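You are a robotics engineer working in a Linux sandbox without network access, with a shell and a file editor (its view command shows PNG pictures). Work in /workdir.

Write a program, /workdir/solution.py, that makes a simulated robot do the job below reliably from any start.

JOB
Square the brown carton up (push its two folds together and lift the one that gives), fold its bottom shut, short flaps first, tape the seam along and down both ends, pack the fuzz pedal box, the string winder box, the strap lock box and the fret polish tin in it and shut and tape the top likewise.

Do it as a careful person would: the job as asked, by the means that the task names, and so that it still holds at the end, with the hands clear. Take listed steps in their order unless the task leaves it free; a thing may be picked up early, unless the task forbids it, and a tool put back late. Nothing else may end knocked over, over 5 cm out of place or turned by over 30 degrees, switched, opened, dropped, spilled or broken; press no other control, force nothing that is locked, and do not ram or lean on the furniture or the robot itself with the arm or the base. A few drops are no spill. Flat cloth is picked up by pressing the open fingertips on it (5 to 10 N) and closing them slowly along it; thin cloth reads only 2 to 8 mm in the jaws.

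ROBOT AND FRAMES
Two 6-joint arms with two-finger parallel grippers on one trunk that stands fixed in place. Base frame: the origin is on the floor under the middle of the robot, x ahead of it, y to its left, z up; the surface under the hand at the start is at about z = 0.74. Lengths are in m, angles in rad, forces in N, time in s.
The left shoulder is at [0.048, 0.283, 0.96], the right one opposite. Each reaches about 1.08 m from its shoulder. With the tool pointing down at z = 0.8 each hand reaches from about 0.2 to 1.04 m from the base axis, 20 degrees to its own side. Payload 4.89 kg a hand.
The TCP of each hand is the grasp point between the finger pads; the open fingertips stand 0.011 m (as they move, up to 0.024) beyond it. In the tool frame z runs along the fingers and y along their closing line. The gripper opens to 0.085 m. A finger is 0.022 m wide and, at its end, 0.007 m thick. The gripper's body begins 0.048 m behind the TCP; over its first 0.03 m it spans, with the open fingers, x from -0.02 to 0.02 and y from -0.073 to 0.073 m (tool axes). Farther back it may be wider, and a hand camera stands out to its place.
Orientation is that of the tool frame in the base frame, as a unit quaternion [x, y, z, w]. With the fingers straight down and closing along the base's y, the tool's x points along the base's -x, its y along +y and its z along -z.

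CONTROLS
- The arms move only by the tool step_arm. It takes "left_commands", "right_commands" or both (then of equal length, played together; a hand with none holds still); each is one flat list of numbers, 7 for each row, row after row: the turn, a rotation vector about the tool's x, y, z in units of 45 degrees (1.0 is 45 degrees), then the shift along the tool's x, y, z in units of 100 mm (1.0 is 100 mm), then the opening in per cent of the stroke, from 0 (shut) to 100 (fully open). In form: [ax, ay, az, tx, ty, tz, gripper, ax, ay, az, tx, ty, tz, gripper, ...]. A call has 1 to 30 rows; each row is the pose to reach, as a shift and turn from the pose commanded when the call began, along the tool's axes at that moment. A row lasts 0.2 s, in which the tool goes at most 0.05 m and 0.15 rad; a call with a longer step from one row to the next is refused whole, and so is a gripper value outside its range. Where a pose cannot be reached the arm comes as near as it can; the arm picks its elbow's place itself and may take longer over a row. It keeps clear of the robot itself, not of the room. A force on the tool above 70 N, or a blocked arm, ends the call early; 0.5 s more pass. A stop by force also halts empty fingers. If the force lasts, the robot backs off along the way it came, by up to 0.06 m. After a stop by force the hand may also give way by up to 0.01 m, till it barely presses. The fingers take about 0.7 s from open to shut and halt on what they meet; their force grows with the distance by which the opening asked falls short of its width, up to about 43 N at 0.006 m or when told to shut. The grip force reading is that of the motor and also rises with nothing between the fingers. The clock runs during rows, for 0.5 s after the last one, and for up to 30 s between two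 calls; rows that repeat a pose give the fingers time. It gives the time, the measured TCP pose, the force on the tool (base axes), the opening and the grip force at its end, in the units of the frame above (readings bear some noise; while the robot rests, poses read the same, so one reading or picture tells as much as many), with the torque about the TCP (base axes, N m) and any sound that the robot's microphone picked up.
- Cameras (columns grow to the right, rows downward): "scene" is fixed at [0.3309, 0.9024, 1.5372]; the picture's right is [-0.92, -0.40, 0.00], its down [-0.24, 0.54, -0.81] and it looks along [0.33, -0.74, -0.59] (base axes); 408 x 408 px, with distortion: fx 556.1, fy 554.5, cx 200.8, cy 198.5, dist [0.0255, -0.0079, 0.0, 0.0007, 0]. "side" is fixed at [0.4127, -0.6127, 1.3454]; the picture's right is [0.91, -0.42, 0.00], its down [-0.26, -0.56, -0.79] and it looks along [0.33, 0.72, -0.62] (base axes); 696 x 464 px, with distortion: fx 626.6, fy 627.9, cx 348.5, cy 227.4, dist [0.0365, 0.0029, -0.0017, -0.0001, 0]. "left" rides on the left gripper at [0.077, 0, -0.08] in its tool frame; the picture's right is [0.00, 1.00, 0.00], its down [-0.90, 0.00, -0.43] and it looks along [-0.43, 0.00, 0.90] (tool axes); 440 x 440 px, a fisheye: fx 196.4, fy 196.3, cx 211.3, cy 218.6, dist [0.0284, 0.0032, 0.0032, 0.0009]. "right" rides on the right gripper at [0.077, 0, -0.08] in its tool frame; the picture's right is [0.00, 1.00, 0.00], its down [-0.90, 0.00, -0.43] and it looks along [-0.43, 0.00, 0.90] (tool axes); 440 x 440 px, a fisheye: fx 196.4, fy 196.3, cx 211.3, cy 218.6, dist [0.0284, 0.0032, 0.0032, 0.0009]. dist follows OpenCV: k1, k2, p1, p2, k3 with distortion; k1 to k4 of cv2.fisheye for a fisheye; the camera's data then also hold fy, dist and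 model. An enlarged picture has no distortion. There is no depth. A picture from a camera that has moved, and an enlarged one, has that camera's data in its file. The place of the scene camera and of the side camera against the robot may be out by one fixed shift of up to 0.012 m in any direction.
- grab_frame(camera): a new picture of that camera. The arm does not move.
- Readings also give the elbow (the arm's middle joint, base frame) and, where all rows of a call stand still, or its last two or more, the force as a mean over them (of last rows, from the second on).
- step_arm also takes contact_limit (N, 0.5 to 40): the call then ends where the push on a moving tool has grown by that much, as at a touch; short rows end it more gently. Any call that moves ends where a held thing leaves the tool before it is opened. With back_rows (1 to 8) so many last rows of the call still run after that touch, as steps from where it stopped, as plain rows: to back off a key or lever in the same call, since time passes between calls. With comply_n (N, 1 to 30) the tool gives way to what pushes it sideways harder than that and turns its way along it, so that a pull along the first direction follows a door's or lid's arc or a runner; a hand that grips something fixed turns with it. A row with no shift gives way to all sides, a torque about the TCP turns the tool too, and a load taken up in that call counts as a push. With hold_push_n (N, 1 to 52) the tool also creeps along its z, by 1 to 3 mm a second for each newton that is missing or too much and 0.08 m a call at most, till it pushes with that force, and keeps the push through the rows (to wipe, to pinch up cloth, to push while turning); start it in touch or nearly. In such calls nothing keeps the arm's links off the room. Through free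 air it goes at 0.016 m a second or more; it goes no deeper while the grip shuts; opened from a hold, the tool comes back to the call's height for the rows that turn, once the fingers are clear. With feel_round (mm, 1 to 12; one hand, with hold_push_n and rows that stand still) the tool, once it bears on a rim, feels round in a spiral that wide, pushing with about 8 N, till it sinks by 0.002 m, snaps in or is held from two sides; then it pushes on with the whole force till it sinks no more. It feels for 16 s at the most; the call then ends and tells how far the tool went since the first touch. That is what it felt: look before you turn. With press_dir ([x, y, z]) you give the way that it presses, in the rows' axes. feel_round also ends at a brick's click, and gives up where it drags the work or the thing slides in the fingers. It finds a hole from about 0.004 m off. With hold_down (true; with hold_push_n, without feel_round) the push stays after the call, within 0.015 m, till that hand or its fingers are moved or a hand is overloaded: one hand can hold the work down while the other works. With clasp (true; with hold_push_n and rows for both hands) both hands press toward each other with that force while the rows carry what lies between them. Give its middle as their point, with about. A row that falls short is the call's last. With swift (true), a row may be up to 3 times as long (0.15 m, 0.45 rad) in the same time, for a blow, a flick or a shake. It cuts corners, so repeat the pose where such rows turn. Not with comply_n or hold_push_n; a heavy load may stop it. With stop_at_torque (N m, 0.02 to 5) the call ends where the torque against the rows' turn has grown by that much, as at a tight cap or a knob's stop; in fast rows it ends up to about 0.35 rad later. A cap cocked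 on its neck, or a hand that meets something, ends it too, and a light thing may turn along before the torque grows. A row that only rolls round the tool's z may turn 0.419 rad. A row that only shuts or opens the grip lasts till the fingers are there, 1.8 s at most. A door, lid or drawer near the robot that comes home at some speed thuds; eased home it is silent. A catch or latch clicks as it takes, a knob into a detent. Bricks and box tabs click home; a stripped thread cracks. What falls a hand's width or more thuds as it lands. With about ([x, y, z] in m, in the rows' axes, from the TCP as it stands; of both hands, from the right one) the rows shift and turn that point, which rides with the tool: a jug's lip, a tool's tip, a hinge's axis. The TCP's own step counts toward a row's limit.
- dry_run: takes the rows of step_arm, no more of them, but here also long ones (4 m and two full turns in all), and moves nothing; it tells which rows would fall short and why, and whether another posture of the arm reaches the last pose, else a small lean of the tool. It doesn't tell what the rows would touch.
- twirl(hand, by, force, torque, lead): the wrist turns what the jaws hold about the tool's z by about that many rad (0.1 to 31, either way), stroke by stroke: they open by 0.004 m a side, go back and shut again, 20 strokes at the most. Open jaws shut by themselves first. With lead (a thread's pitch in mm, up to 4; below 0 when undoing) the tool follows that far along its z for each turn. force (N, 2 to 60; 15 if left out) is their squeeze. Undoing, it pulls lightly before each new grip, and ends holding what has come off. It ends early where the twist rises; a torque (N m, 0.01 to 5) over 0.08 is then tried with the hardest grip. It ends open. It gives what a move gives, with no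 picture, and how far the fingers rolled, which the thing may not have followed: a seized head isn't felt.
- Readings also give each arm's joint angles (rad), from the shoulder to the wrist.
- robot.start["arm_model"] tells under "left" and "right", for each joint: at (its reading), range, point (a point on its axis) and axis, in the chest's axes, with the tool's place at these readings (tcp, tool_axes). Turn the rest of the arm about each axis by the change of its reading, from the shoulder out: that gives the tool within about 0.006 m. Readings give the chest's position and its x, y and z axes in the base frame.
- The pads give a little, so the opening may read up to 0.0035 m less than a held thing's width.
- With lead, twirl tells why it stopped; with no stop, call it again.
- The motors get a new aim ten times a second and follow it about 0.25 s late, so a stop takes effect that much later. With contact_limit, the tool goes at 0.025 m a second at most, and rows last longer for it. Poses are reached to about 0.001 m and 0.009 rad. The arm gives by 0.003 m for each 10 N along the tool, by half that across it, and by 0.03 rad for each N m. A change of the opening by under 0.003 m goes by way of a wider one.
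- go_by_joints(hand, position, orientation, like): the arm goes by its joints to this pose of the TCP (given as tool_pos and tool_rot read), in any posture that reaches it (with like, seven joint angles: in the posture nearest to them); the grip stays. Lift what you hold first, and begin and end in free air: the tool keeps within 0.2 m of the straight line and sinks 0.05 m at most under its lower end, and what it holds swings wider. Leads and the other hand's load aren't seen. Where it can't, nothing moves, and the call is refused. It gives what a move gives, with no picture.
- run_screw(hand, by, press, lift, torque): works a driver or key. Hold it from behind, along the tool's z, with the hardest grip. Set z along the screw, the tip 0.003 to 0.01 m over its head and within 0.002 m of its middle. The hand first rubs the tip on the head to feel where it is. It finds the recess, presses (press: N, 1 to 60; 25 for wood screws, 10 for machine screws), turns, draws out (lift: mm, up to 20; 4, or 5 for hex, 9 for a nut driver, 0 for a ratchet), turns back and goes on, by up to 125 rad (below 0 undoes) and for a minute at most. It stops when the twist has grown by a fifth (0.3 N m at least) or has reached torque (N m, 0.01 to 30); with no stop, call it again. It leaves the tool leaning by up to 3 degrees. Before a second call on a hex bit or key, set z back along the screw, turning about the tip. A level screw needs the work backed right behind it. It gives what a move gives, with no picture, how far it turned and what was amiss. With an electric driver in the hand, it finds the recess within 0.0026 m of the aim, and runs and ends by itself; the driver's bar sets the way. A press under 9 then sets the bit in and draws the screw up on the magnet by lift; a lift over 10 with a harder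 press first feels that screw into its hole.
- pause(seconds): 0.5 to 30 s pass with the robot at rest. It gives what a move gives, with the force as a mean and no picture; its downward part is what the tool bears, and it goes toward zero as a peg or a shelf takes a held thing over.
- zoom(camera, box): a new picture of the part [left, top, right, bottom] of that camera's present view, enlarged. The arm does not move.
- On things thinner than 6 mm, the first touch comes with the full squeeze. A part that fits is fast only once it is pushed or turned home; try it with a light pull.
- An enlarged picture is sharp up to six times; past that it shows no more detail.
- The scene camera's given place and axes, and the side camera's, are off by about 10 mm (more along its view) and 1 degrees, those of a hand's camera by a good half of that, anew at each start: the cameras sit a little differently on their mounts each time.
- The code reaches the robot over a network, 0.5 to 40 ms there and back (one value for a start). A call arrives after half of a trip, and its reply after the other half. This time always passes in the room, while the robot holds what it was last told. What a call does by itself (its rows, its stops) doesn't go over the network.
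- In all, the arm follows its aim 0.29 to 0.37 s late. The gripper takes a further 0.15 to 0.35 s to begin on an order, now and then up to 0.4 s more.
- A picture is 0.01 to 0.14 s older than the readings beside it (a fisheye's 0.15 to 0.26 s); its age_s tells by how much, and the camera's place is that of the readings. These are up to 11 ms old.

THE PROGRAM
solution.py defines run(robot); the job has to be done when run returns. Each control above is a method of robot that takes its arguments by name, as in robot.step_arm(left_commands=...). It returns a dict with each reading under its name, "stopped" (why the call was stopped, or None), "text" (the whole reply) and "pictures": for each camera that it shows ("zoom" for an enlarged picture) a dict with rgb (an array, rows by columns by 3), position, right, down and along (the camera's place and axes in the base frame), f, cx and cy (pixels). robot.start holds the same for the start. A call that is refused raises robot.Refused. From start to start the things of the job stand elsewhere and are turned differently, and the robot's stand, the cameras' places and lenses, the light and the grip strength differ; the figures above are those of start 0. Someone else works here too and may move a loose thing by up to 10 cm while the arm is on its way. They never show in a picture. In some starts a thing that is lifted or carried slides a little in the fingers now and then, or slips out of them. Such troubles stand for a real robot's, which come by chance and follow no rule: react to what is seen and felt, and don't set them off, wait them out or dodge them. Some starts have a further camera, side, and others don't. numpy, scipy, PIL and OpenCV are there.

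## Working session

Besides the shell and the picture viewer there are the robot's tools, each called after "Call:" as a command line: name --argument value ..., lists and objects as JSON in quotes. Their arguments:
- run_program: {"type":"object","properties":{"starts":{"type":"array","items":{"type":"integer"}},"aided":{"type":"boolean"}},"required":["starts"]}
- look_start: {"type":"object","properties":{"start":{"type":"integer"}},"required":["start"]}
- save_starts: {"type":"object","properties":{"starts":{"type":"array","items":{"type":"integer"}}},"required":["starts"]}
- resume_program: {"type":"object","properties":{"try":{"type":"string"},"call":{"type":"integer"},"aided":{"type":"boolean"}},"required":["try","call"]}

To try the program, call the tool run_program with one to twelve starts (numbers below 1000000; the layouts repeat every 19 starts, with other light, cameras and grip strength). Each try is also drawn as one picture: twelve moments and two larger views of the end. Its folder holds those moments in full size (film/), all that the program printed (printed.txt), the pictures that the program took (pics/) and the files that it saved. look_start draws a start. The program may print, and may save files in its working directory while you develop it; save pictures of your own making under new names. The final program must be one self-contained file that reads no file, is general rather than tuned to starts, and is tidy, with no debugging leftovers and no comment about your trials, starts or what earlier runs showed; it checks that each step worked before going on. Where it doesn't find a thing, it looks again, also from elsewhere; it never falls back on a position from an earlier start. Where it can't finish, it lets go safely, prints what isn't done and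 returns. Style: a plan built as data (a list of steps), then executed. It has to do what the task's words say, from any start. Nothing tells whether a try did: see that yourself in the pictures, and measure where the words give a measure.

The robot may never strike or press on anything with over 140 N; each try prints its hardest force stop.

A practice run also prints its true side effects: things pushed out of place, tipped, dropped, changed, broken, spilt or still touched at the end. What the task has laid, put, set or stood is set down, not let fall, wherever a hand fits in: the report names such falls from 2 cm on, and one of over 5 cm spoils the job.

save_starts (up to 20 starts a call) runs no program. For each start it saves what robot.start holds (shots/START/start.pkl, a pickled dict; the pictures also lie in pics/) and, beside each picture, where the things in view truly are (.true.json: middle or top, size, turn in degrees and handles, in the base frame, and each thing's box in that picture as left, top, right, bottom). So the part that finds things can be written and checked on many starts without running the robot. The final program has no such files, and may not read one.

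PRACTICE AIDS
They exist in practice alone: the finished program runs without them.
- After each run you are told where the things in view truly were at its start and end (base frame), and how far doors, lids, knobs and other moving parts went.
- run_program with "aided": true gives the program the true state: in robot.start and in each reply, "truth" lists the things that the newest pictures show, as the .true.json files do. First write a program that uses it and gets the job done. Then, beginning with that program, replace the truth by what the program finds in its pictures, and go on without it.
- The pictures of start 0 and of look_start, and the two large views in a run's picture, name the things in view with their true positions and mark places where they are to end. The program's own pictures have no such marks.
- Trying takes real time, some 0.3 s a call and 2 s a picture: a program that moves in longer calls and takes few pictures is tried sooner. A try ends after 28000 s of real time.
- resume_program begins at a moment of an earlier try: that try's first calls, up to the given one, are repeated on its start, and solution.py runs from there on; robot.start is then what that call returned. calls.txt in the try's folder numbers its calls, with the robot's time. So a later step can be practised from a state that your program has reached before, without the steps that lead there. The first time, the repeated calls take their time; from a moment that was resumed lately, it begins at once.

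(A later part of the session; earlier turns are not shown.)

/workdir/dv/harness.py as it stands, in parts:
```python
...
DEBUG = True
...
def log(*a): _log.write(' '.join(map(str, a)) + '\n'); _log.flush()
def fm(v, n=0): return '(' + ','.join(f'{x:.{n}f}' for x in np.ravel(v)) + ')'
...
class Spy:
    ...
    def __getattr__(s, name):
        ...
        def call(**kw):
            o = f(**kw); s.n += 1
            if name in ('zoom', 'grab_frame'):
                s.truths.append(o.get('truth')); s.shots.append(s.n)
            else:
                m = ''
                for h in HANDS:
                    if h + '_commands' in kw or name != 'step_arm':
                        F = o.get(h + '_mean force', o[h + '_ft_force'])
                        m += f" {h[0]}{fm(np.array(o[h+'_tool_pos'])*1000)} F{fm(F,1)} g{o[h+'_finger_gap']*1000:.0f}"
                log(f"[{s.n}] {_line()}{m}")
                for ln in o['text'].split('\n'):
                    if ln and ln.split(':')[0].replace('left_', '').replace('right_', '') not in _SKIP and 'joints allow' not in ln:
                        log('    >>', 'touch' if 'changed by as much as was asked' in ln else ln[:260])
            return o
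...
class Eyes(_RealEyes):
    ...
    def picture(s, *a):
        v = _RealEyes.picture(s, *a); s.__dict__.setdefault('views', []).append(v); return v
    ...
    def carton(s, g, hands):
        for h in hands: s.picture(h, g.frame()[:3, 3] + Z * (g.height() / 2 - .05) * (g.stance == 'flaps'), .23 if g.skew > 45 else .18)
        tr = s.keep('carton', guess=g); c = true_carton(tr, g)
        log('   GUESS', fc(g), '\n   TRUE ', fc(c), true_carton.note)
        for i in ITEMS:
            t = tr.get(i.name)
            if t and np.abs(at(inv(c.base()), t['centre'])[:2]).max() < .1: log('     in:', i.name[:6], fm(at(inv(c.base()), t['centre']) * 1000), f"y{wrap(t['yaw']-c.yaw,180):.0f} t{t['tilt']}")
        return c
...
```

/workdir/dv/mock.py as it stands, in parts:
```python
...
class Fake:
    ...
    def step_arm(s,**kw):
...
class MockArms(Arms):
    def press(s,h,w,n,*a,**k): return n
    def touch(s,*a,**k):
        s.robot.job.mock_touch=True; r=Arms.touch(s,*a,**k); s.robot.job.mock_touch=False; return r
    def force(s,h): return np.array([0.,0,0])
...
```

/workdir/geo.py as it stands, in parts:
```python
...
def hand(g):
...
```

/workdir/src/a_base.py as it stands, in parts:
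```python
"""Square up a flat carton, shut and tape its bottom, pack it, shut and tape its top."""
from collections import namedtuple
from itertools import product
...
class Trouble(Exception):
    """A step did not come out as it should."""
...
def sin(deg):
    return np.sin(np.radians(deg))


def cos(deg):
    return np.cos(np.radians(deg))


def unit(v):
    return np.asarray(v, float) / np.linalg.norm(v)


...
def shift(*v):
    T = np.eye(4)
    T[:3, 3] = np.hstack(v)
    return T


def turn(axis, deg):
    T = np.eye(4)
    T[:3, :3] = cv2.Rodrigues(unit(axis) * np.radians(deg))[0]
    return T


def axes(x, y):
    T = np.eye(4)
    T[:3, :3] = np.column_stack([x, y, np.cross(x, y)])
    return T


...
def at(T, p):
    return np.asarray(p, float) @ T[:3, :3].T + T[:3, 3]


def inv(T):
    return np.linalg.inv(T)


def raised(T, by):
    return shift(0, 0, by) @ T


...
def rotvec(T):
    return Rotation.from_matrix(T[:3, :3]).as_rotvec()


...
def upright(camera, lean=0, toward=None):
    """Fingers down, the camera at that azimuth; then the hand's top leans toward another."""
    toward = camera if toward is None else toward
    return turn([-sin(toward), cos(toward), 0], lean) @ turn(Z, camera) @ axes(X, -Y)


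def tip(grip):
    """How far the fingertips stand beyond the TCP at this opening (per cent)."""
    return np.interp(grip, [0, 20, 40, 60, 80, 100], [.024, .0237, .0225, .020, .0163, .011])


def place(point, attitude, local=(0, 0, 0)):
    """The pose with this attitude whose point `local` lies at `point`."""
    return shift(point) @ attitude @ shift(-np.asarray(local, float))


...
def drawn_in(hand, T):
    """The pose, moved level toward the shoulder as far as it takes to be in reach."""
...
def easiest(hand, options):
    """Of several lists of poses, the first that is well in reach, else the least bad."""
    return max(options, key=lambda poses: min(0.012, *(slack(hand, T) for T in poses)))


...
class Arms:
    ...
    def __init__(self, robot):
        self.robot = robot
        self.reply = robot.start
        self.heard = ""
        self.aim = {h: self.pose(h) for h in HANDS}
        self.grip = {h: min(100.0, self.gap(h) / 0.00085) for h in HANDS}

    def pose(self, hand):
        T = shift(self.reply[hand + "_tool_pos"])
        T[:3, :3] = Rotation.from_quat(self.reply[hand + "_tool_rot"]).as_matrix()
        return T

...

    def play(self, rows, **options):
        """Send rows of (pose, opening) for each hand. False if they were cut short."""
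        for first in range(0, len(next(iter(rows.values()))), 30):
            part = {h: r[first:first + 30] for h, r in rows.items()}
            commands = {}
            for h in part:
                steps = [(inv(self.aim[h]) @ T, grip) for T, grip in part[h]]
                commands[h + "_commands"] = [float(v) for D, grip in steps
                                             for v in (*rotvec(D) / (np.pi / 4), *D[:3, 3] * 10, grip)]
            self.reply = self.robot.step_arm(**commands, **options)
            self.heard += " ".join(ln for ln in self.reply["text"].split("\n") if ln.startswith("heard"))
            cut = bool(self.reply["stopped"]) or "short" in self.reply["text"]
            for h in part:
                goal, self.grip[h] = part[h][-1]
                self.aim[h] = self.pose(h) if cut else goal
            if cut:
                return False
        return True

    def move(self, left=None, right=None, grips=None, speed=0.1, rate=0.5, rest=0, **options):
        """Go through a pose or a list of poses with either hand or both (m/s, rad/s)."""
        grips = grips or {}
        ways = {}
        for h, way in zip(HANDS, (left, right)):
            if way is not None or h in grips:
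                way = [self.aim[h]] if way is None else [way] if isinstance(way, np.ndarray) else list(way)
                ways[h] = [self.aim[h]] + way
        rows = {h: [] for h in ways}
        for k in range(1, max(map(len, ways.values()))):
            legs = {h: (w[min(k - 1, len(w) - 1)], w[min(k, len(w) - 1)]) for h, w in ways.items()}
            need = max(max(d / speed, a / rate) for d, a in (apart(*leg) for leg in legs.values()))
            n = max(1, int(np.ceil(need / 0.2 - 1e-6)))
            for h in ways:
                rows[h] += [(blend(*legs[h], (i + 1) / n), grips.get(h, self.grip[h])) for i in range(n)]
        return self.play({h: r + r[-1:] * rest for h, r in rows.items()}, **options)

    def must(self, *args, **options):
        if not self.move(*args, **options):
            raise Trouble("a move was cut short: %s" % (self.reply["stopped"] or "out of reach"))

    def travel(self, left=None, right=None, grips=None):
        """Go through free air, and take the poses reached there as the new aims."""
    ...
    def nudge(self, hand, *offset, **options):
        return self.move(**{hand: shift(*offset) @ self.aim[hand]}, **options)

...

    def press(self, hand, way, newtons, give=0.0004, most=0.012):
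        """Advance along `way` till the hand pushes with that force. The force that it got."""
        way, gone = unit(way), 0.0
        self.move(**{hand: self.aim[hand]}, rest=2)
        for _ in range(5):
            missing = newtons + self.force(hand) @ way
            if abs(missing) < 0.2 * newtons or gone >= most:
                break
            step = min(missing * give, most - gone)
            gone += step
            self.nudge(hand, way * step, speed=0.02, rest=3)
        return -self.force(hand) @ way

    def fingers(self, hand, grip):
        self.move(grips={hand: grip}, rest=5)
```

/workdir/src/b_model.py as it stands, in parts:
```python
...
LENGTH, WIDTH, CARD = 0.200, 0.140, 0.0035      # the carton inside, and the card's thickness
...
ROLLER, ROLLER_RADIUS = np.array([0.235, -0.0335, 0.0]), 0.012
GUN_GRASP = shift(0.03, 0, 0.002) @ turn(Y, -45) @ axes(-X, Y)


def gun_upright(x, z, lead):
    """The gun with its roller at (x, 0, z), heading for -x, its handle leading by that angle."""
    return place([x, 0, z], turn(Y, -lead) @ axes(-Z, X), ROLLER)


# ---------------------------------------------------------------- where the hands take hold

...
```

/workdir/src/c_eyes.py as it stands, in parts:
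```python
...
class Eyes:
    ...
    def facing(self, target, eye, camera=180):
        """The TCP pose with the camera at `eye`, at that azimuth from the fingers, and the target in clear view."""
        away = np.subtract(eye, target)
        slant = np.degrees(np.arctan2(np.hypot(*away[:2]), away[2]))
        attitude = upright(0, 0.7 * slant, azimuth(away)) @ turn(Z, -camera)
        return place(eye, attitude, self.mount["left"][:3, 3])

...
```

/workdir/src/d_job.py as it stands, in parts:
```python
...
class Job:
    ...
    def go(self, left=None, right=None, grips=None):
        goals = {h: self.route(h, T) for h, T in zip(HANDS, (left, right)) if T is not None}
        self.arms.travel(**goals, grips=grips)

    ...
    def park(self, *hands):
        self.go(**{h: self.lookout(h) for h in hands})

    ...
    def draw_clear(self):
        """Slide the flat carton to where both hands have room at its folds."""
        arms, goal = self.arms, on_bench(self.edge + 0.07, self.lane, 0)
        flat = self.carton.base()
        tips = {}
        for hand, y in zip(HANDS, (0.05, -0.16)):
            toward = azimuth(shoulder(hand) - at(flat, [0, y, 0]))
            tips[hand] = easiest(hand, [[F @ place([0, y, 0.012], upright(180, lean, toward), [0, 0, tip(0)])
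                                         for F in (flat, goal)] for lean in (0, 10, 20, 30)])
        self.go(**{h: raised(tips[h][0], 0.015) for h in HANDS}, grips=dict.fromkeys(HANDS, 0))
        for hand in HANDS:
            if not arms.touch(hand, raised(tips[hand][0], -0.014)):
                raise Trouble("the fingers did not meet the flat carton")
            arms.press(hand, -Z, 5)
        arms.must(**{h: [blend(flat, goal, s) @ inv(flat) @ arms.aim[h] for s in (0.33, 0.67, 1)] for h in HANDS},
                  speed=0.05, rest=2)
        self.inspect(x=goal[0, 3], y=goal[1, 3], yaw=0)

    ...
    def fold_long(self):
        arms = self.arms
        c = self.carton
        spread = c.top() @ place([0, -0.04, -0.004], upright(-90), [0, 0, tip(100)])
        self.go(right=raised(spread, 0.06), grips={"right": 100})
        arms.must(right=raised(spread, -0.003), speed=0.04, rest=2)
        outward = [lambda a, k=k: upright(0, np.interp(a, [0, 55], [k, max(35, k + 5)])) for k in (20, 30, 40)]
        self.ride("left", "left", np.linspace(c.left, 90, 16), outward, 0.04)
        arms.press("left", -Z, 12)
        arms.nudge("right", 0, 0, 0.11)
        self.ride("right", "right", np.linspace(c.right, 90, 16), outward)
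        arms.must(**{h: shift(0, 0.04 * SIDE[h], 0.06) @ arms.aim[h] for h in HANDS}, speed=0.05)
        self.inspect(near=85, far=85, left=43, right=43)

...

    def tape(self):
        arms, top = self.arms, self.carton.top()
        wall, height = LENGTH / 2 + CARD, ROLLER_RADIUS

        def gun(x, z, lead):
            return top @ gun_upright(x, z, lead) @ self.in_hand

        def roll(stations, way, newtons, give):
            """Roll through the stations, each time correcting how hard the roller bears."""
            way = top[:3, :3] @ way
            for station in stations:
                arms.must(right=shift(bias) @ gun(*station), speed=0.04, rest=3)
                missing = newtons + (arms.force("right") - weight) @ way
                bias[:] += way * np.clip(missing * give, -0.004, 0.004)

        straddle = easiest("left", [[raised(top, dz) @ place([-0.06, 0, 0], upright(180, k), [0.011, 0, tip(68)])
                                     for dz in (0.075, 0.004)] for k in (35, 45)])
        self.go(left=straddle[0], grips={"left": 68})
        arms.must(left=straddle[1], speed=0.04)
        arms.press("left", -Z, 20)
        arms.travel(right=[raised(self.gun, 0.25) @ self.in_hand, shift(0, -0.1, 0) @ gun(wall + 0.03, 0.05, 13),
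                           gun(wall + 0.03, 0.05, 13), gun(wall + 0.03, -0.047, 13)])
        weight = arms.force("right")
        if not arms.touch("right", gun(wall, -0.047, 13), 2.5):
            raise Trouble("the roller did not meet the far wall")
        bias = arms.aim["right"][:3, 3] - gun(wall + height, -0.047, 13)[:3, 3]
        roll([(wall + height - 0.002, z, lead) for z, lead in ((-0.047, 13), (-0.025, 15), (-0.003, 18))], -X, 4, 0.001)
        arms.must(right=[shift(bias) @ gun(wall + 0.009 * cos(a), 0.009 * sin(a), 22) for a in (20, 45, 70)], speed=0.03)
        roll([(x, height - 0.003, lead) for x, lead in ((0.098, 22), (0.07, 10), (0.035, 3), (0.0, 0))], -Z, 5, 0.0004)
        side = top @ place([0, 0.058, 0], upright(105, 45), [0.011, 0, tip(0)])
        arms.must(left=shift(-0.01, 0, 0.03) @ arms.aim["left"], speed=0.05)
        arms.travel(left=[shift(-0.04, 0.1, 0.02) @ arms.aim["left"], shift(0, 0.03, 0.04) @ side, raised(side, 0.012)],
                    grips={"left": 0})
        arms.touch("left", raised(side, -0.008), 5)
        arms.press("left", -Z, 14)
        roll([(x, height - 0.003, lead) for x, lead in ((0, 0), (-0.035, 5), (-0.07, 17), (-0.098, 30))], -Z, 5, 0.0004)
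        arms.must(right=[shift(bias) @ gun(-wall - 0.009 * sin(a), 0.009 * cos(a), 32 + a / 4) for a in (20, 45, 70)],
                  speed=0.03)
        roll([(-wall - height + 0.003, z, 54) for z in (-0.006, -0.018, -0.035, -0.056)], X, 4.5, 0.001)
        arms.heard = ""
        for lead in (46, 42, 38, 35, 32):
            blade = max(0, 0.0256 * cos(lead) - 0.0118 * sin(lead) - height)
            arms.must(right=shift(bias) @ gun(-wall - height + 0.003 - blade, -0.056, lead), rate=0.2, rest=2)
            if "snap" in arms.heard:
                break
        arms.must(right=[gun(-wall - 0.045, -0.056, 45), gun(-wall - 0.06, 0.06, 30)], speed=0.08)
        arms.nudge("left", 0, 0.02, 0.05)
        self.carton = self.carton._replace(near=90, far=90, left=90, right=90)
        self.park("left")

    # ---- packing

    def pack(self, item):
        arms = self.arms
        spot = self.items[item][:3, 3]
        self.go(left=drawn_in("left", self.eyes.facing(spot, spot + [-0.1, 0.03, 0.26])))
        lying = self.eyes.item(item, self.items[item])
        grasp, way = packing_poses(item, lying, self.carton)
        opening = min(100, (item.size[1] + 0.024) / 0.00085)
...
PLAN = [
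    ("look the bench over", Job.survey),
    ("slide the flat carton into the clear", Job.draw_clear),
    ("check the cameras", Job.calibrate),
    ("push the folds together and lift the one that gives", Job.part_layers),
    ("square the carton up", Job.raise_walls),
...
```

View /workdir/v/a.png

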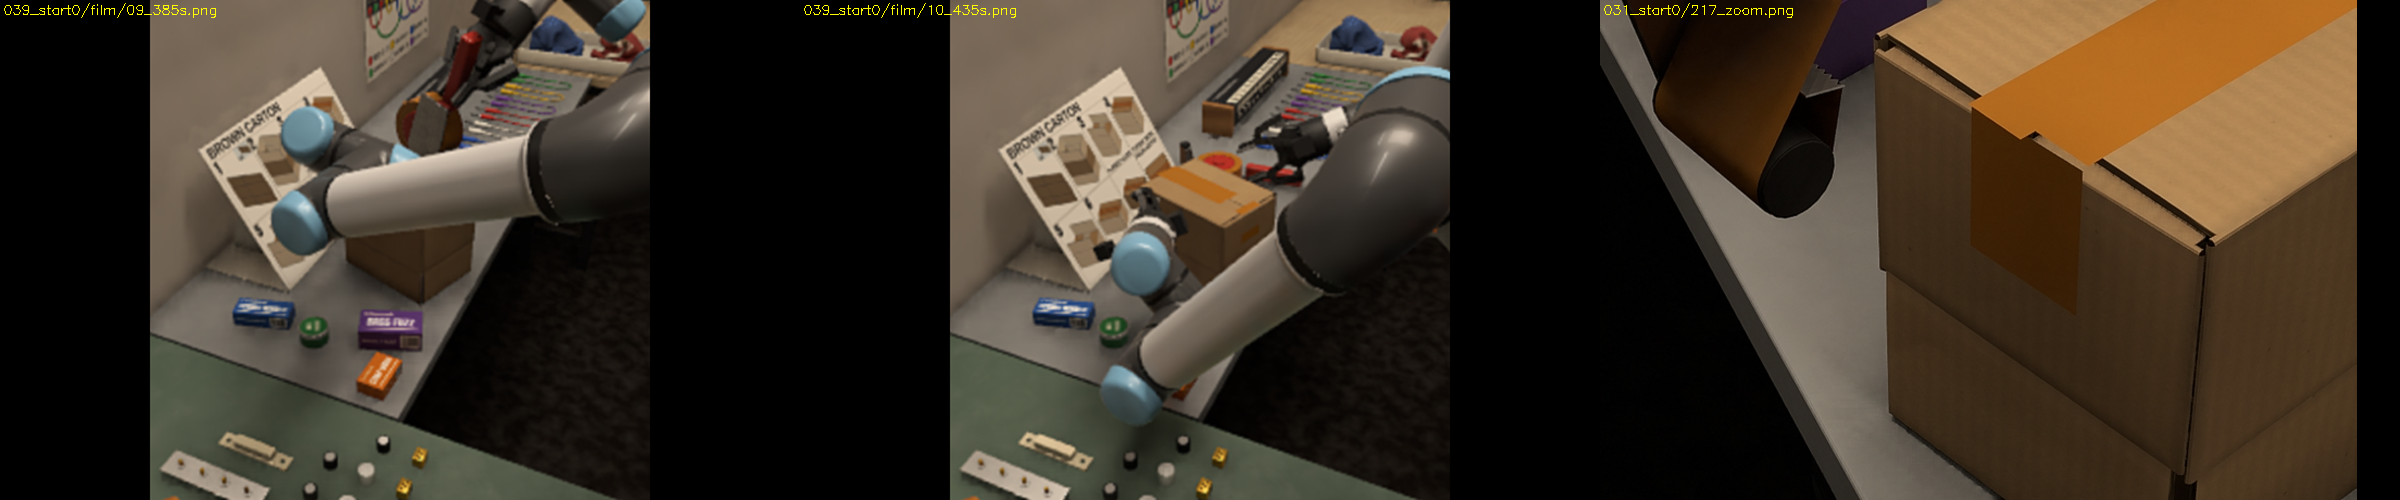

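```bash
cd /workdir && cat > dv/x2.py <<'E'
def rub(self, hand, poses, way, newtons, speed=.02, lead_in=0, rest=0, **o):
    D = self.aim[hand][:3,:3].T @ unit(way)
    ok = self.move(**{hand: poses}, speed=speed, rest=rest, hold_push_n=newtons, press_dir=[float(v) for v in D], **o)
    log('   aim-pose', fm((self.aim[hand][:3,3]-self.pose(hand)[:3,3])*1000,1))
    return ok
def tape_test(self):
    arms, top = self.arms, self.carton.top()
    wall, r = LENGTH / 2 + CARD, ROLLER_RADIUS
    gun = lambda x, z, lead: top @ gun_upright(x, z, lead) @ self.in_hand
    def where(): log('   roller', fm(at(inv(top) @ arms.pose('right') @ inv(self.in_hand), ROLLER)*1000,1))
    straddle = easiest("left", [[raised(top, dz) @ place([-0.06, 0, 0], upright(180, k), [0.011, 0, tip(68)]) for dz in (0.075, 0.0)] for k in (35, 45)])
    self.go(left=straddle[0], grips={"left": 68})
    arms.must(left=straddle[1], speed=0.04)
    rub(arms,'left',arms.aim['left'],-Z,22,rest=12,hold_down=True)
    log(arms.reply['text'][-600:])
    arms.travel(right=[raised(self.gun, 0.25) @ self.in_hand, shift(0, -0.1, 0) @ gun(wall + 0.03, 0.05, 13),
                           gun(wall + 0.03, 0.05, 13), gun(wall + 0.03, -0.047, 13)])
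    log('left', arms.force('left'))
    arms.touch("right", gun(wall, -0.047, 13), 2.5); where()
    R=top[:3,:3]
    rub(arms,'right',arms.aim['right'],-R@X,7,rest=10); where()
    log(arms.reply['text'][-400:])
    arms.reply=arms.robot.pause(seconds=1); where()
    arms.move(right=arms.aim['right'],rest=3); where()
    rub(arms,'right',raised(arms.aim['right'],.03),-R@X,7,rest=2); where()
    arms.move(right=arms.aim['right'],rest=3); where()
PLAN[11]=('t',tape_test)
E
X=dv/x2.py ./mk 11 39 11
```

```text
resume 039_start0 call 116
```

Call:
resume_program --try "039_start0" --call 116 --aided true

```text
start 0: the program ran to its end; ended at 357 s after 11 calls; force stops 0; side effects: gear carton back bottom is still touched; gear carton front bottom is still touched; carton gun is still touched; picture: runs/040_start0/film.png
truly, at the start (base frame, m): brown carton middle [0.763, -0.03, 0.742], turned -90.0 degrees; fuzz pedal box middle [0.68, 0.146, 0.761], turned -159.0 degrees; brown carton inside top [0.718, -0.03, 0.813], turned -90.0 degrees; string winder box middle [0.904, 0.191, 0.755], turned -164.0 degrees; strap lock box middle [0.656, 0.241, 0.753], turned -92.0 degrees; fret polish tin middle [0.8, 0.198, 0.755], turned -60.0 degrees; bridge saddle middle [0.54, 0.355, 0.749], turned -90.0 degrees; brown carton back bottom flap middle [0.677, -0.17, 0.751], turned to 0.0 degrees (shut 90.0, open 0.0); bass knob middle [0.596, 0.355, 0.749], turned -90.0 degrees; brown carton right bottom flap middle [0.681, -0.2, 0.744], turned to -0.0 degrees (shut 90.0, open 0.0); brown carton back wall middle [0.763, -0.17, 0.751], turned to 178.0 degrees (shut 90.0, open 0.0); brown carton right wall middle [0.763, -0.2, 0.744], turned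 to 2.0 degrees (shut 90.0, open 0.0); bridge saddle middle [0.54, 0.41, 0.749], turned -90.0 degrees; bridge thumb nut middle [0.596, 0.41, 0.75], turned -90.0 degrees; bass knob middle [0.652, 0.41, 0.749], turned -90.0 degrees; red tape gun middle [0.809, -0.373, 0.769], turned 5.0 degrees
truly, at the end (base frame, m): brown carton middle [0.716, -0.125, 0.861], turned -19.0 degrees; fuzz pedal box middle [0.68, 0.146, 0.761], turned -159.0 degrees; brown carton inside top [0.739, -0.058, 0.906], turned -19.0 degrees; string winder box middle [0.904, 0.191, 0.755], turned -164.0 degrees; strap lock box middle [0.656, 0.241, 0.753], turned -92.0 degrees; fret polish tin middle [0.8, 0.198, 0.755], turned -60.0 degrees; brown carton left bottom flap middle [0.679, -0.038, 0.908], turned to 90.0 degrees (shut 90.0, open 0.0); brown carton front bottom flap middle [0.727, -0.092, 0.912], turned to 90.3 degrees (shut 90.0, open 0.0); brown carton back bottom flap middle [0.756, -0.025, 0.912], turned to 90.3 degrees (shut 90.0, open 0.0); brown carton left wall middle [0.646, -0.025, 0.861], turned to 87.5 degrees (shut 90.0, open 0.0); red tape gun middle [0.86, -0.104, 1.047], turned -20.0 degrees; brown carton back wall middle [0.768, 0.009, 0.861], turned to 92.5 degrees (shut 90.0, open 0.0); brown carton right bottom flap middle [0.805, -0.079, 0.908], turned to 90.0 degrees (shut 90.0, open 0.0); brown carton left top flap middle [0.646, -0.025, 0.779], turned to 0.0 degrees (shut 90.0, open 0.0); brown carton right wall middle [0.838, -0.091, 0.862], turned to 87.5 degrees (shut 90.0, open 0.0); brown carton front top flap middle [0.716, -0.125, 0.775], turned to 1.1 degrees (shut 90.0, open 0.0)
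truly, parts that move: brown carton back bottom flap turns from 90 (shut) to 0 (open) degrees: 0 at the start, 0 to 90.3 on the way, 90.3 at the end; brown carton right bottom flap turns from 90 (shut) to 0 (open) degrees: -0 at the start, -0 to 90 on the way, 90 at the end; brown carton back wall turns from 90 (shut) to 0 (open) degrees: 178 at the start, 92.4 to 178 on the way, 92.5 at the end; brown carton right wall turns from 90 (shut) to 0 (open) degrees: 2 at the start, 2 to 87.6 on the way, 87.5 at the end; brown carton front bottom flap turns from 90 (shut) to 0 (open) degrees: 44.1 at the start, 44.1 to 90.3 on the way, 90.3 at the end; brown carton left bottom flap turns from 90 (shut) to 0 (open) degrees: 88.3 at the start, 88.3 to 90 on the way, 90 at the end; brown carton left wall turns from 90 (shut) to 0 (open) degrees: 87.6 at the start, 87.5 to 87.6 on the way, 87.5 at the end; brown carton front top flap turns from 90 (shut) to 0 (open) degrees: 0.5 at the start, 0.5 to 1.1 on the way, 1.1 at the end
```

```bash
cd /workdir && W=300 ./lg
```

```text
runs/040_start0 127 357.1 s step_arm
== 11 t (0 s)
[117]  l(685,-39,1012) F(-0.0,0.1,-0.2) g58
[118]  l(684,-38,940) F(1.2,-1.3,8.9) g58
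[119]  l(684,-38,934) F(0.1,-0.5,18.9) g60
    >> left_still pressing with: 22
   aim-pose (0.1,0.1,1.2)
0.0, 1.649, 2.862, 1.658, 0.124]
left_elbow: [0.2647, 0.3048, 1.3163]
right_tool_pos: [0.7457, -0.397, 0.8269]
right_tool_rot: [-0.044, 0.923, 0.017, 0.381]
right_ft_force: [0.1, 0.7, -3.5]
right_mean force: [0.05, -0.13, -4.1]
right_ft_torque: [-0.16, 0.31, -0.03]
right_finger_gap: 0.0232
right_gripper_force: 42.5
right_joint angles: [-0.25, 0.684, 0.0, 2.046, 3.482, 1.332, -0.25]
right_elbow: [0.321, -0.4809, 1.2864]
left joints allow a turn about the tool's z of: [3.142, -2.793]
chest position: [-0.0004, -0.0001, 0.9599]
chest axes: [[1.0, 0.0, 0.0004], [0.0, 1.0, 0.0], [-0.0004, 0.0, 1.0]]
[120]  r(853,-96,1166) F(-0.8,0.7,-4.9) g23
    >> left_still pressing with: 22
[121]  r(856,-98,1068) F(-0.1,-0.1,-4.3) g23
    >> left_still pressing with: 22
left [ 0.57 -0.33 21.53]
[122]  r(836,-93,1073) F(1.1,-0.2,-5.0) g23
    >> left_still pressing with: 22
    >> heard: rip
    >> touch
   roller (116.6,-1.5,-47.8)
[123]  r(831,-92,1074) F(3.4,-1.4,-4.2) g23
    >> left_still pressing with: 22
   aim-pose (4.2,-1.2,-0.7)
   roller (114.7,-1.3,-46.9)
force: [3.43, -1.36, -4.15]
right_ft_torque: [-0.24, -0.69, -0.06]
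right_finger_gap: 0.0232
right_gripper_force: 42.2
right_joint angles: [0.07, 0.578, 0.0, 1.333, 2.482, 0.951, 2.053]
right_elbow: [0.29, -0.3957, 1.3155]
right joints allow a turn about the tool's z of: [0.873, -5.061]
chest position: [-0.0003, -0.0001, 0.9599]
chest axes: [[1.0, 0.0, 0.0003], [0.0, 1.0, 0.0], [-0.0003, 0.0, 1.0]]
[124]  l(683,-38,934) F(0.2,-0.2,22.1) g59 r(831,-92,1074) F(4.5,-1.2,-4.2) g23
    >> left_still pressing with: 22
   roller (114.3,-1.5,-46.9)
[125]  r(831,-92,1074) F(4.2,-1.3,-4.3) g23
    >> left_still pressing with: 22
   roller (113.9,-1.2,-46.9)
[126]  r(829,-91,1103) F(5.2,-1.7,-4.9) g23
    >> left_still pressing with: 22
    >> heard: rip, rip
   aim-pose (6.8,-1.7,-0.4)
   roller (112.9,-2.3,-17.1)
[127]  r(829,-91,1104) F(4.7,-1.8,-4.7) g23
    >> left_still pressing with: 22
   roller (112.9,-2.2,-17.0)
== end (76 s)
```

```bash
cd /workdir && python3 - <<'E'
s=open('src/a_base.py').read()
a=s.index('    def press(self'); b=s.index('    def fingers')
s=s[:a]+'''    def rub(self, hand, poses, way, newtons, speed=0.02, rest=0, **options):
        """Go through the poses while pushing that way. The aim leaves out how far the arm crept to do so."""
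        self.must(**{hand: poses}, speed=speed, rate=0.25, rest=rest, hold_push_n=newtons,
                  press_dir=[float(v) for v in unit(way) @ self.aim[hand][:3, :3]], **options)

    def lean_on(self, hand, newtons):
        """Press down, and keep pressing till the hand is moved again."""
        self.rub(hand, self.aim[hand], -Z, newtons, rest=12, hold_down=True)

'''+s[b:]
open('src/a_base.py','w').write(s)
s=open('src/b_model.py').read()
a=s.index('def gun_upright'); b=s.index('# ---------------------------------------------------------------- where the hands')
s=s[:a]+'''def gun_on(x, z, facing, lead, newtons):
    """The gun, heading for -x with its handle leading by `lead`, and its roller bearing on (x, 0, z).

    The surface there faces that far up from +x. The pose allows for how the arm gives to the push.
    """
    normal, attitude = np.array([cos(facing), 0, sin(facing)]), turn(Y, -lead) @ axes(-Z, X)
    give = at(attitude, GUN_GIVE * (newtons * normal @ attitude[:3, :3]))
    return place([x, 0, z] + ROLLER_RADIUS * normal - give, attitude, ROLLER)


'''+s[b:]
s=s.replace("GUN_GRASP =","GUN_GIVE = np.array([0.00035, 0.0016, 0.0016])      # m per N at the roller\nGUN_GRASP =")
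open('src/b_model.py','w').write(s)
s=open('src/d_job.py').read()
s=s.replace('''            arms.press(hand, -Z, 5)
''','''            arms.nudge(hand, 0, 0, -0.003, speed=0.02)
''')
s=s.replace('''        arms.press("left", -Z, 12)
''','''        arms.lean_on("left", 12)
''')
a=s.index('    def tape(self)'); b=s.index('    # ---- packing')
s=s[:a]+'''    def tape(self):
        arms, top = self.arms, self.carton.top()
        wall = LENGTH / 2 + CARD

        def gun(*station):
            return top @ gun_on(*station) @ self.in_hand

        def roll(facing, newtons, stations, speed=0.02, rest=0):
            arms.rub("right", [gun(*s) for s in stations], top[:3, :3] @ [-cos(facing), 0, -sin(facing)], newtons, speed, rest)
            if DEBUG: log('   roller', fm(at(inv(top) @ arms.pose('right') @ inv(self.in_hand), ROLLER)*1000,1))

        straddle = easiest("left", [[raised(top, dz) @ place([-0.06, 0, 0], upright(180, k), [0.011, 0, tip(68)])
                                     for dz in (0.075, 0)] for k in (35, 45)])
        self.go(left=straddle[0], grips={"left": 68})
        arms.must(left=straddle[1], speed=0.04)
        arms.lean_on("left", 24)
        above = gun(wall + 0.018, 0.05, 0, 13, 0)
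        arms.travel(right=[raised(self.gun, 0.25) @ self.in_hand, shift(0, -0.1, 0) @ above, above,
                           gun(wall + 0.014, -0.047, 0, 13, 0)])
        if not arms.touch("right", gun(wall - 0.012, -0.047, 0, 13, 0), 2.5):
            raise Trouble("the roller did not meet the far wall")
        arms.aim["right"] = gun(wall, -0.047, 0, 13, 1)
        roll(0, 6, [(wall, -0.047, 0, 13, 6)], rest=6)
        roll(0, 6, [(wall, -0.008, 0, 17, 6)])
        roll(45, 7, [(wall - 0.003 * a / 90, -0.003 + 0.003 * a / 90, a, 18, 7) for a in (0, 30, 60, 90)], 0.008, 2)
        roll(90, 8, [(0.08, 0, 90, 15, 8), (0.05, 0, 90, 5, 8)])
        roll(90, 8, [(0, 0, 90, 0, 8)])
        side = top @ place([0, 0.058, 0], upright(105, 45), [0.011, 0, tip(0)])
        arms.must(left=shift(-0.01, 0, 0.035) @ arms.aim["left"], speed=0.05)
        arms.travel(left=[shift(-0.04, 0.1, 0.02) @ arms.aim["left"], shift(0, 0.03, 0.04) @ side, raised(side, 0.012)],
                    grips={"left": 0})
        arms.must(left=side, speed=0.03)
        arms.lean_on("left", 24)
        roll(90, 8, [(0, 0, 90, 0, 8)], rest=4)
        roll(90, 8, [(-0.05, 0, 90, 10, 8)])
        roll(90, 8, [(-0.097, 0, 90, 30, 8)])
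        roll(135, 8, [(-wall + 0.003 * (2 - a / 90), 0.003 * (1 - a / 90), a, lead, 8)
                      for a, lead in ((90, 32), (120, 40), (150, 48), (180, 56))], 0.015, 2)
        roll(180, 7, [(-wall, -0.02, 180, 56, 7)], 0.015)
        roll(180, 7, [(-wall, -0.056, 180, 56, 7)], 0.015)
        arms.heard = ""
        for lead in (48, 44, 41, 38, 35, 32):
            blade = max(0, 0.0256 * cos(lead) - 0.0118 * sin(lead) - ROLLER_RADIUS)
            arms.must(right=gun(-wall - blade, -0.056, 180, lead, 4), rate=0.2, rest=2)
            if "snap" in arms.heard:
                break
        arms.must(right=[gun(-wall - 0.035, -0.056, 180, 45, 0), gun(-wall - 0.05, 0.06, 180, 30, 0)], speed=0.08)
        arms.travel(left=shift(0, 0.02, 0.05) @ arms.aim["left"], right=arms.aim["right"])
        self.carton = self.carton._replace(near=90, far=90, left=90, right=90)
        self.park("left")
        if DEBUG:
            arms.travel(right=shift(0, -0.2, 0) @ arms.aim["right"])
            for x, eye, camera in ((-wall, [-0.16, 0.05, 0.1], 180), (0, [0, 0.05, 0.25], 180), (wall, [0.1, 0.1, 0.08], 0)):
                p = at(top, [x, 0, -0.02])
                self.go(left=drawn_in("left", self.eyes.facing(p, p + eye, camera)))
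                self.eyes.picture("left", p, 0.13)
            self.park("left")

'''+s[b:]
open('src/d_job.py','w').write(s)
s=open('dv/harness.py').read()
s=s.replace("'joints allow' not in ln","'joints allow' not in ln and 'still pressing' not in ln")
open('dv/harness.py','w').write(s)
s=open('dv/mock.py').read()
s=s.replace("    def press(s,h,w,n,*a,**k): return n\n","")
open('dv/mock.py','w').write(s)
E
./mk 11 39 11
```

```text
resume 039_start0 call 116
```

Call:
resume_program --try "039_start0" --call 116 --aided true

```text
start 0: the program ran to its end; ended at 362 s after 12 calls; force stops 0; side effects: carton gun is still touched; picture: runs/041_start0/film.png
truly, at the start (base frame, m): brown carton middle [0.763, -0.03, 0.742], turned -90.0 degrees; fuzz pedal box middle [0.68, 0.146, 0.761], turned -159.0 degrees; brown carton inside top [0.718, -0.03, 0.813], turned -90.0 degrees; string winder box middle [0.904, 0.191, 0.755], turned -164.0 degrees; strap lock box middle [0.656, 0.241, 0.753], turned -92.0 degrees; fret polish tin middle [0.8, 0.198, 0.755], turned -60.0 degrees; bridge saddle middle [0.54, 0.355, 0.749], turned -90.0 degrees; brown carton back bottom flap middle [0.677, -0.17, 0.751], turned to 0.0 degrees (shut 90.0, open 0.0); bass knob middle [0.596, 0.355, 0.749], turned -90.0 degrees; brown carton right bottom flap middle [0.681, -0.2, 0.744], turned to -0.0 degrees (shut 90.0, open 0.0); brown carton back wall middle [0.763, -0.17, 0.751], turned to 178.0 degrees (shut 90.0, open 0.0); brown carton right wall middle [0.763, -0.2, 0.744], turned to 2.0 degrees (shut 90.0, open 0.0); bridge saddle middle [0.54, 0.41, 0.749], turned -90.0 degrees; bridge thumb nut middle [0.596, 0.41, 0.75], turned -90.0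 degrees; bass knob middle [0.652, 0.41, 0.749], turned -90.0 degrees; red tape gun middle [0.809, -0.373, 0.769], turned 5.0 degrees
truly, at the end (base frame, m): brown carton middle [0.716, -0.126, 0.861], turned -19.0 degrees; fuzz pedal box middle [0.68, 0.146, 0.761], turned -159.0 degrees; brown carton inside top [0.739, -0.058, 0.906], turned -19.0 degrees; string winder box middle [0.904, 0.191, 0.755], turned -164.0 degrees; strap lock box middle [0.656, 0.241, 0.753], turned -92.0 degrees; fret polish tin middle [0.8, 0.198, 0.755], turned -60.0 degrees; brown carton left bottom flap middle [0.679, -0.038, 0.908], turned to 90.0 degrees (shut 90.0, open 0.0); brown carton front bottom flap middle [0.727, -0.092, 0.912], turned to 90.3 degrees (shut 90.0, open 0.0); brown carton left wall middle [0.646, -0.026, 0.861], turned to 87.5 degrees (shut 90.0, open 0.0); brown carton back bottom flap middle [0.756, -0.025, 0.912], turned to 90.3 degrees (shut 90.0, open 0.0); red tape gun middle [0.789, -0.079, 1.068], turned -55.0 degrees; brown carton back wall middle [0.768, 0.008, 0.861], turned to 92.5 degrees (shut 90.0, open 0.0); brown carton right bottom flap middle [0.805, -0.079, 0.908], turned to 90.0 degrees (shut 90.0, open 0.0); brown carton left top flap middle [0.646, -0.026, 0.779], turned to 0.0 degrees (shut 90.0, open 0.0); brown carton right wall middle [0.838, -0.091, 0.861], turned to 87.5 degrees (shut 90.0, open 0.0); brown carton front top flap middle [0.716, -0.125, 0.775], turned to 1.1 degrees (shut 90.0, open 0.0)
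truly, parts that move: brown carton back bottom flap turns from 90 (shut) to 0 (open) degrees: 0 at the start, 0 to 90.4 on the way, 90.3 at the end; brown carton right bottom flap turns from 90 (shut) to 0 (open) degrees: -0 at the start, -0 to 90 on the way, 90 at the end; brown carton back wall turns from 90 (shut) to 0 (open) degrees: 178 at the start, 92.4 to 178 on the way, 92.5 at the end; brown carton right wall turns from 90 (shut) to 0 (open) degrees: 2 at the start, 2 to 87.6 on the way, 87.5 at the end; brown carton left bottom flap turns from 90 (shut) to 0 (open) degrees: 88.3 at the start, 88.3 to 90 on the way, 90 at the end; brown carton front top flap turns from 90 (shut) to 0 (open) degrees: 0.5 at the start, 0.5 to 1.1 on the way, 1.1 at the end; brown carton front bottom flap turns from 90 (shut) to 0 (open) degrees: 44.1 at the start, 44.1 to 90.4 on the way, 90.3 at the end; brown carton left wall turns from 90 (shut) to 0 (open) degrees: 87.6 at the start, 87.5 to 87.6 on the way, 87.5 at the end
```

```bash
cd /workdir && ./lg 3 3 440
```

```text
runs/041_start0 128 361.9 s step_arm
== 11 tape the bottom (0 s)
[117] tape:248 l(685,-39,1012) F(-0.0,0.1,-0.2) g58
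[118] tape:249 l(684,-38,940) F(1.7,-1.1,8.8) g58
[119] tape:250 l(683,-38,934) F(0.4,-0.7,20.8) g59
[120] tape:252 r(852,-96,1165) F(-0.8,0.7,-4.9) g23
[121] tape:252 r(852,-96,1068) F(-0.1,-0.1,-4.3) g23
[122] tape:254 r(836,-93,1073) F(1.1,-0.1,-5.1) g23
    >> touch
[123] roll:243 r(832,-92,1073) F(4.3,-1.8,-2.9) g23
    >> heard: rip
   roller (114.6,-0.6,-47.7)
[124] roll:243 r(821,-88,1109) F(2.2,-0.7,-3.8) g23
   roller (114.0,-1.5,-10.0)
[125] roll:243 r(804,-82,1122) F(5.9,-2.1,-1.0) g23
    >> heard: rip, rip
   roller (106.6,-1.1,5.0)
[126] roll:243 r(801,-81,1132) F(1.5,-1.3,8.8) g23
    >> heard: rip
   roller (51.1,0.4,11.2)
[127] roll:243 r(772,-71,1131) F(1.1,0.8,2.1) g23
    >> heard: rip, rip
   roller (-0.7,-0.1,11.8)
[128] tape:263 l(676,-38,942) F(0.1,0.0,0.6) g61
    >> stopped in row 4 (left hand): the held thing left the tool; the commanded pose is now the measured one
Traceback (most recent call last):
  File "solution.py", line 920, in run
    try: step(job, *args)
         ~~~~^^^^^^^^^^^^
  File "solution.py", line 694, in tape
    arms.must(left=shift(-0.01, 0, 0.035) @ arms.aim["left"], speed=0.05)
    ~~~~~~~~~^^^^^^^^^^^^^^^^^^^^^^^^^^^^^^^^^^^^^^^^^^^^^^^^^^^^^^^^^^^^
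  File "solution.py", line 234, in must
    raise Trouble("a move was cut short: %s" % (self.reply["stopped"] or "out of reach"))
<run_path>.Trouble: a move was cut short: stopped in row 4 (left hand): the held thing left the tool; the commanded pose is now the measured onels: cannot access 'runs/041_start0/pics/*.png': No such file or directory
Traceback (most recent call last):
  File "/workdir/mont.py", line 10, in <module>
    w=max(i.shape[1] for i in ims); h=max(i.shape[0] for i in ims)
ValueError: max() iterable argument is empty
```

View /workdir/v/a.png

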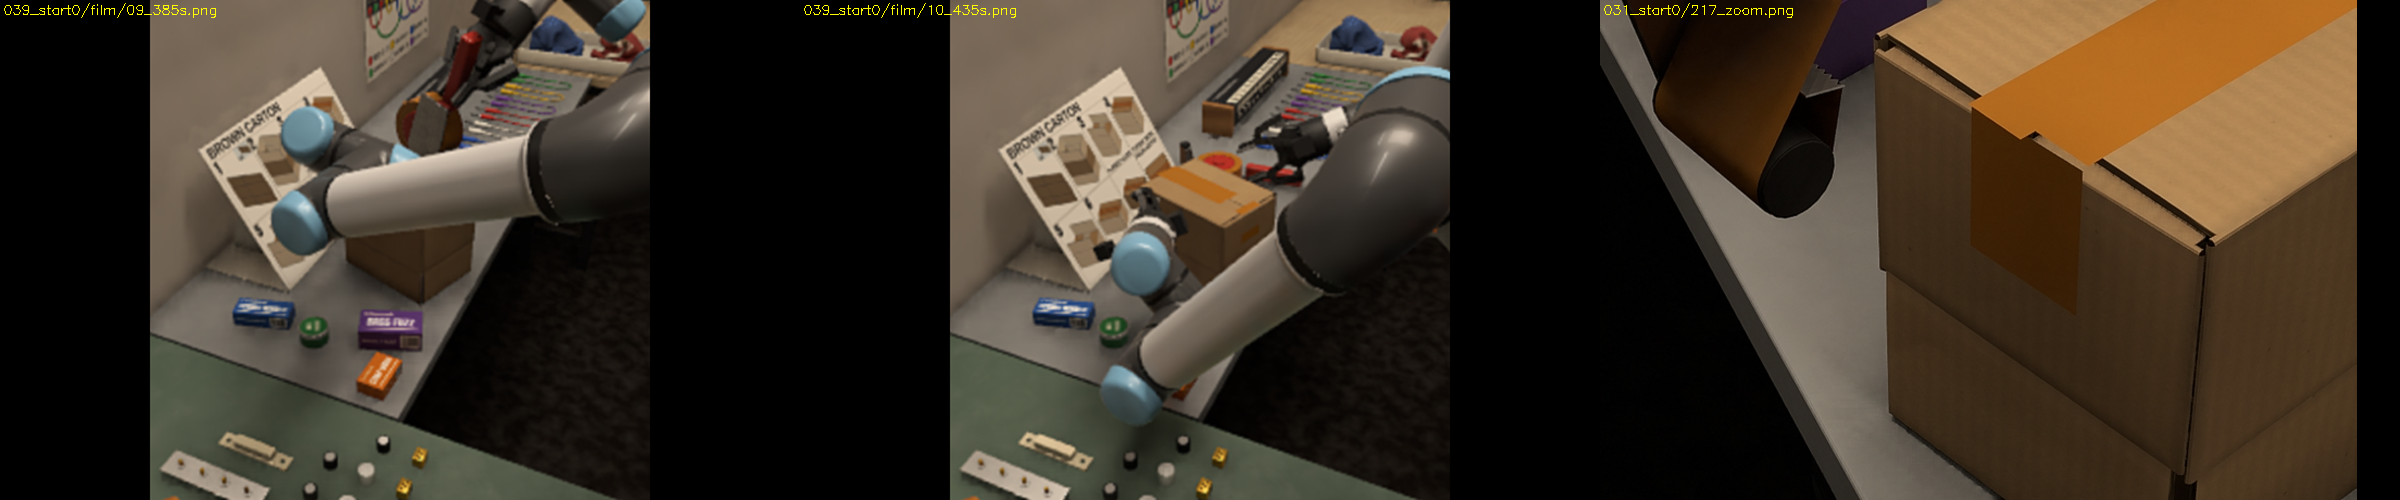

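```bash
cd /workdir && python3 - <<'E'
s=open('src/a_base.py').read()
a=s.index('    def play(self'); b=s.index('    def move(self')
s=s[:a]+'''    def play(self, rows, **options):
        """Send rows of (pose, opening) for each hand. False if they were cut short."""
        done, total = 0, len(next(iter(rows.values())))
        while done < total:
            part = {h: r[done:done + 30] for h, r in rows.items()}
            commands = {}
            for h in part:
                steps = [(inv(self.aim[h]) @ T, grip) for T, grip in part[h]]
                commands[h + "_commands"] = [float(v) for D, grip in steps
                                             for v in (*rotvec(D) / (np.pi / 4), *D[:3, 3] * 10, grip)]
            self.reply = self.robot.step_arm(**commands, **options)
            self.heard += " ".join(ln for ln in self.reply["text"].split("\\n") if ln.startswith("heard"))
            cut = bool(self.reply["stopped"]) or "short" in self.reply["text"]
            for h in part:
                goal, self.grip[h] = part[h][-1]
                self.aim[h] = self.pose(h) if cut else goal
            parted = re.search(r"row (\\d+) \\((\\w+) hand\\): the held thing left", self.reply["text"])
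            if parted and parted[2] not in self.holding:
                left_over = {h: r[done + int(parted[1]) - 1:] for h, r in rows.items()}
                return self.move(**{h: r[0][0] for h, r in left_over.items()}) and self.play(left_over, **options)
            if cut:
                return False
            done += 30
        return True

'''+s[b:]
s=s.replace('''        self.heard = ""
        self.aim''','''        self.heard = ""
        self.holding = set()
        self.aim''').replace("from collections import namedtuple","import re\nfrom collections import namedtuple")
open('src/a_base.py','w').write(s)
s=open('src/d_job.py').read()
s=s.replace("roll(90, 8, [(0, 0, 90, 0, 8)], rest=4)","roll(90, 8, [(0, 0, 90, 0, 8)], rest=10)")
s=s.replace("roll(0, 6, [(wall, -0.047, 0, 13, 6)], rest=6)","roll(0, 7, [(wall, -0.047, 0, 13, 7)], rest=8)").replace("roll(0, 6, [(wall, -0.008, 0, 17, 6)])","roll(0, 7, [(wall, -0.012, 0, 15, 7)], 0.012, 2)")
open('src/d_job.py','w').write(s)
E
./mk 11 39 11
```

```text
resume 039_start0 call 116
```

Call:
resume_program --try "039_start0" --call 116 --aided true

```text
start 0: the program ran to its end; ended at 448 s after 40 calls; force stops 0; side effects: carton gun is still touched; picture: runs/042_start0/film.png
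truly, at the start (base frame, m): brown carton middle [0.763, -0.03, 0.742], turned -90.0 degrees; fuzz pedal box middle [0.68, 0.146, 0.761], turned -159.0 degrees; brown carton inside top [0.718, -0.03, 0.813], turned -90.0 degrees; string winder box middle [0.904, 0.191, 0.755], turned -164.0 degrees; strap lock box middle [0.656, 0.241, 0.753], turned -92.0 degrees; fret polish tin middle [0.8, 0.198, 0.755], turned -60.0 degrees; bridge saddle middle [0.54, 0.355, 0.749], turned -90.0 degrees; brown carton back bottom flap middle [0.677, -0.17, 0.751], turned to 0.0 degrees (shut 90.0, open 0.0); bass knob middle [0.596, 0.355, 0.749], turned -90.0 degrees; brown carton right bottom flap middle [0.681, -0.2, 0.744], turned to -0.0 degrees (shut 90.0, open 0.0); brown carton back wall middle [0.763, -0.17, 0.751], turned to 178.0 degrees (shut 90.0, open 0.0); brown carton right wall middle [0.763, -0.2, 0.744], turned to 2.0 degrees (shut 90.0, open 0.0); bridge saddle middle [0.54, 0.41, 0.749], turned -90.0 degrees; bridge thumb nut middle [0.596, 0.41, 0.75], turned -90.0 degrees; bass knob middle [0.652, 0.41, 0.749], turned -90.0 degrees; red tape gun middle [0.809, -0.373, 0.769], turned 5.0 degrees
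truly, at the end (base frame, m): brown carton middle [0.715, -0.122, 0.861], turned -19.0 degrees; fuzz pedal box middle [0.68, 0.146, 0.761], turned -159.0 degrees; brown carton inside top [0.739, -0.054, 0.906], turned -19.0 degrees; string winder box middle [0.904, 0.191, 0.755], turned -164.0 degrees; strap lock box middle [0.656, 0.241, 0.753], turned -92.0 degrees; fret polish tin middle [0.8, 0.198, 0.755], turned -60.0 degrees; red tape gun middle [0.575, -0.231, 1.109], turned -61.0 degrees; brown carton back bottom flap middle [0.756, -0.022, 0.912], turned to 90.3 degrees (shut 90.0, open 0.0); brown carton left bottom flap middle [0.678, -0.034, 0.908], turned to 90.0 degrees (shut 90.0, open 0.0); brown carton front bottom flap middle [0.727, -0.088, 0.912], turned to 90.3 degrees (shut 90.0, open 0.0); brown carton back wall middle [0.768, 0.012, 0.861], turned to 92.5 degrees (shut 90.0, open 0.0); brown carton right bottom flap middle [0.804, -0.075, 0.908], turned to 90.0 degrees (shut 90.0, open 0.0); brown carton left wall middle [0.645, -0.021, 0.861], turned to 87.5 degrees (shut 90.0, open 0.0); brown carton right wall middle [0.838, -0.088, 0.861], turned to 87.5 degrees (shut 90.0, open 0.0); brown carton back top flap middle [0.767, 0.011, 0.775], turned to 1.5 degrees (shut 90.0, open 0.0); brown carton left top flap middle [0.645, -0.021, 0.779], turned to 0.0 degrees (shut 90.0, open 0.0)
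truly, parts that move: brown carton back bottom flap turns from 90 (shut) to 0 (open) degrees: 0 at the start, 0 to 90.4 on the way, 90.3 at the end; brown carton right bottom flap turns from 90 (shut) to 0 (open) degrees: -0 at the start, -0 to 90 on the way, 90 at the end; brown carton back wall turns from 90 (shut) to 0 (open) degrees: 178 at the start, 92.4 to 178 on the way, 92.5 at the end; brown carton right wall turns from 90 (shut) to 0 (open) degrees: 2 at the start, 2 to 87.6 on the way, 87.5 at the end; brown carton left bottom flap turns from 90 (shut) to 0 (open) degrees: 88.3 at the start, 88.3 to 90 on the way, 90 at the end; brown carton front top flap turns from 90 (shut) to 0 (open) degrees: 0.5 at the start, 0.4 to 1.2 on the way, 0.4 at the end; brown carton front bottom flap turns from 90 (shut) to 0 (open) degrees: 44.1 at the start, 44.1 to 90.3 on the way, 90.3 at the end; brown carton left wall turns from 90 (shut) to 0 (open) degrees: 87.6 at the start, 87.5 to 87.6 on the way, 87.5 at the end
```

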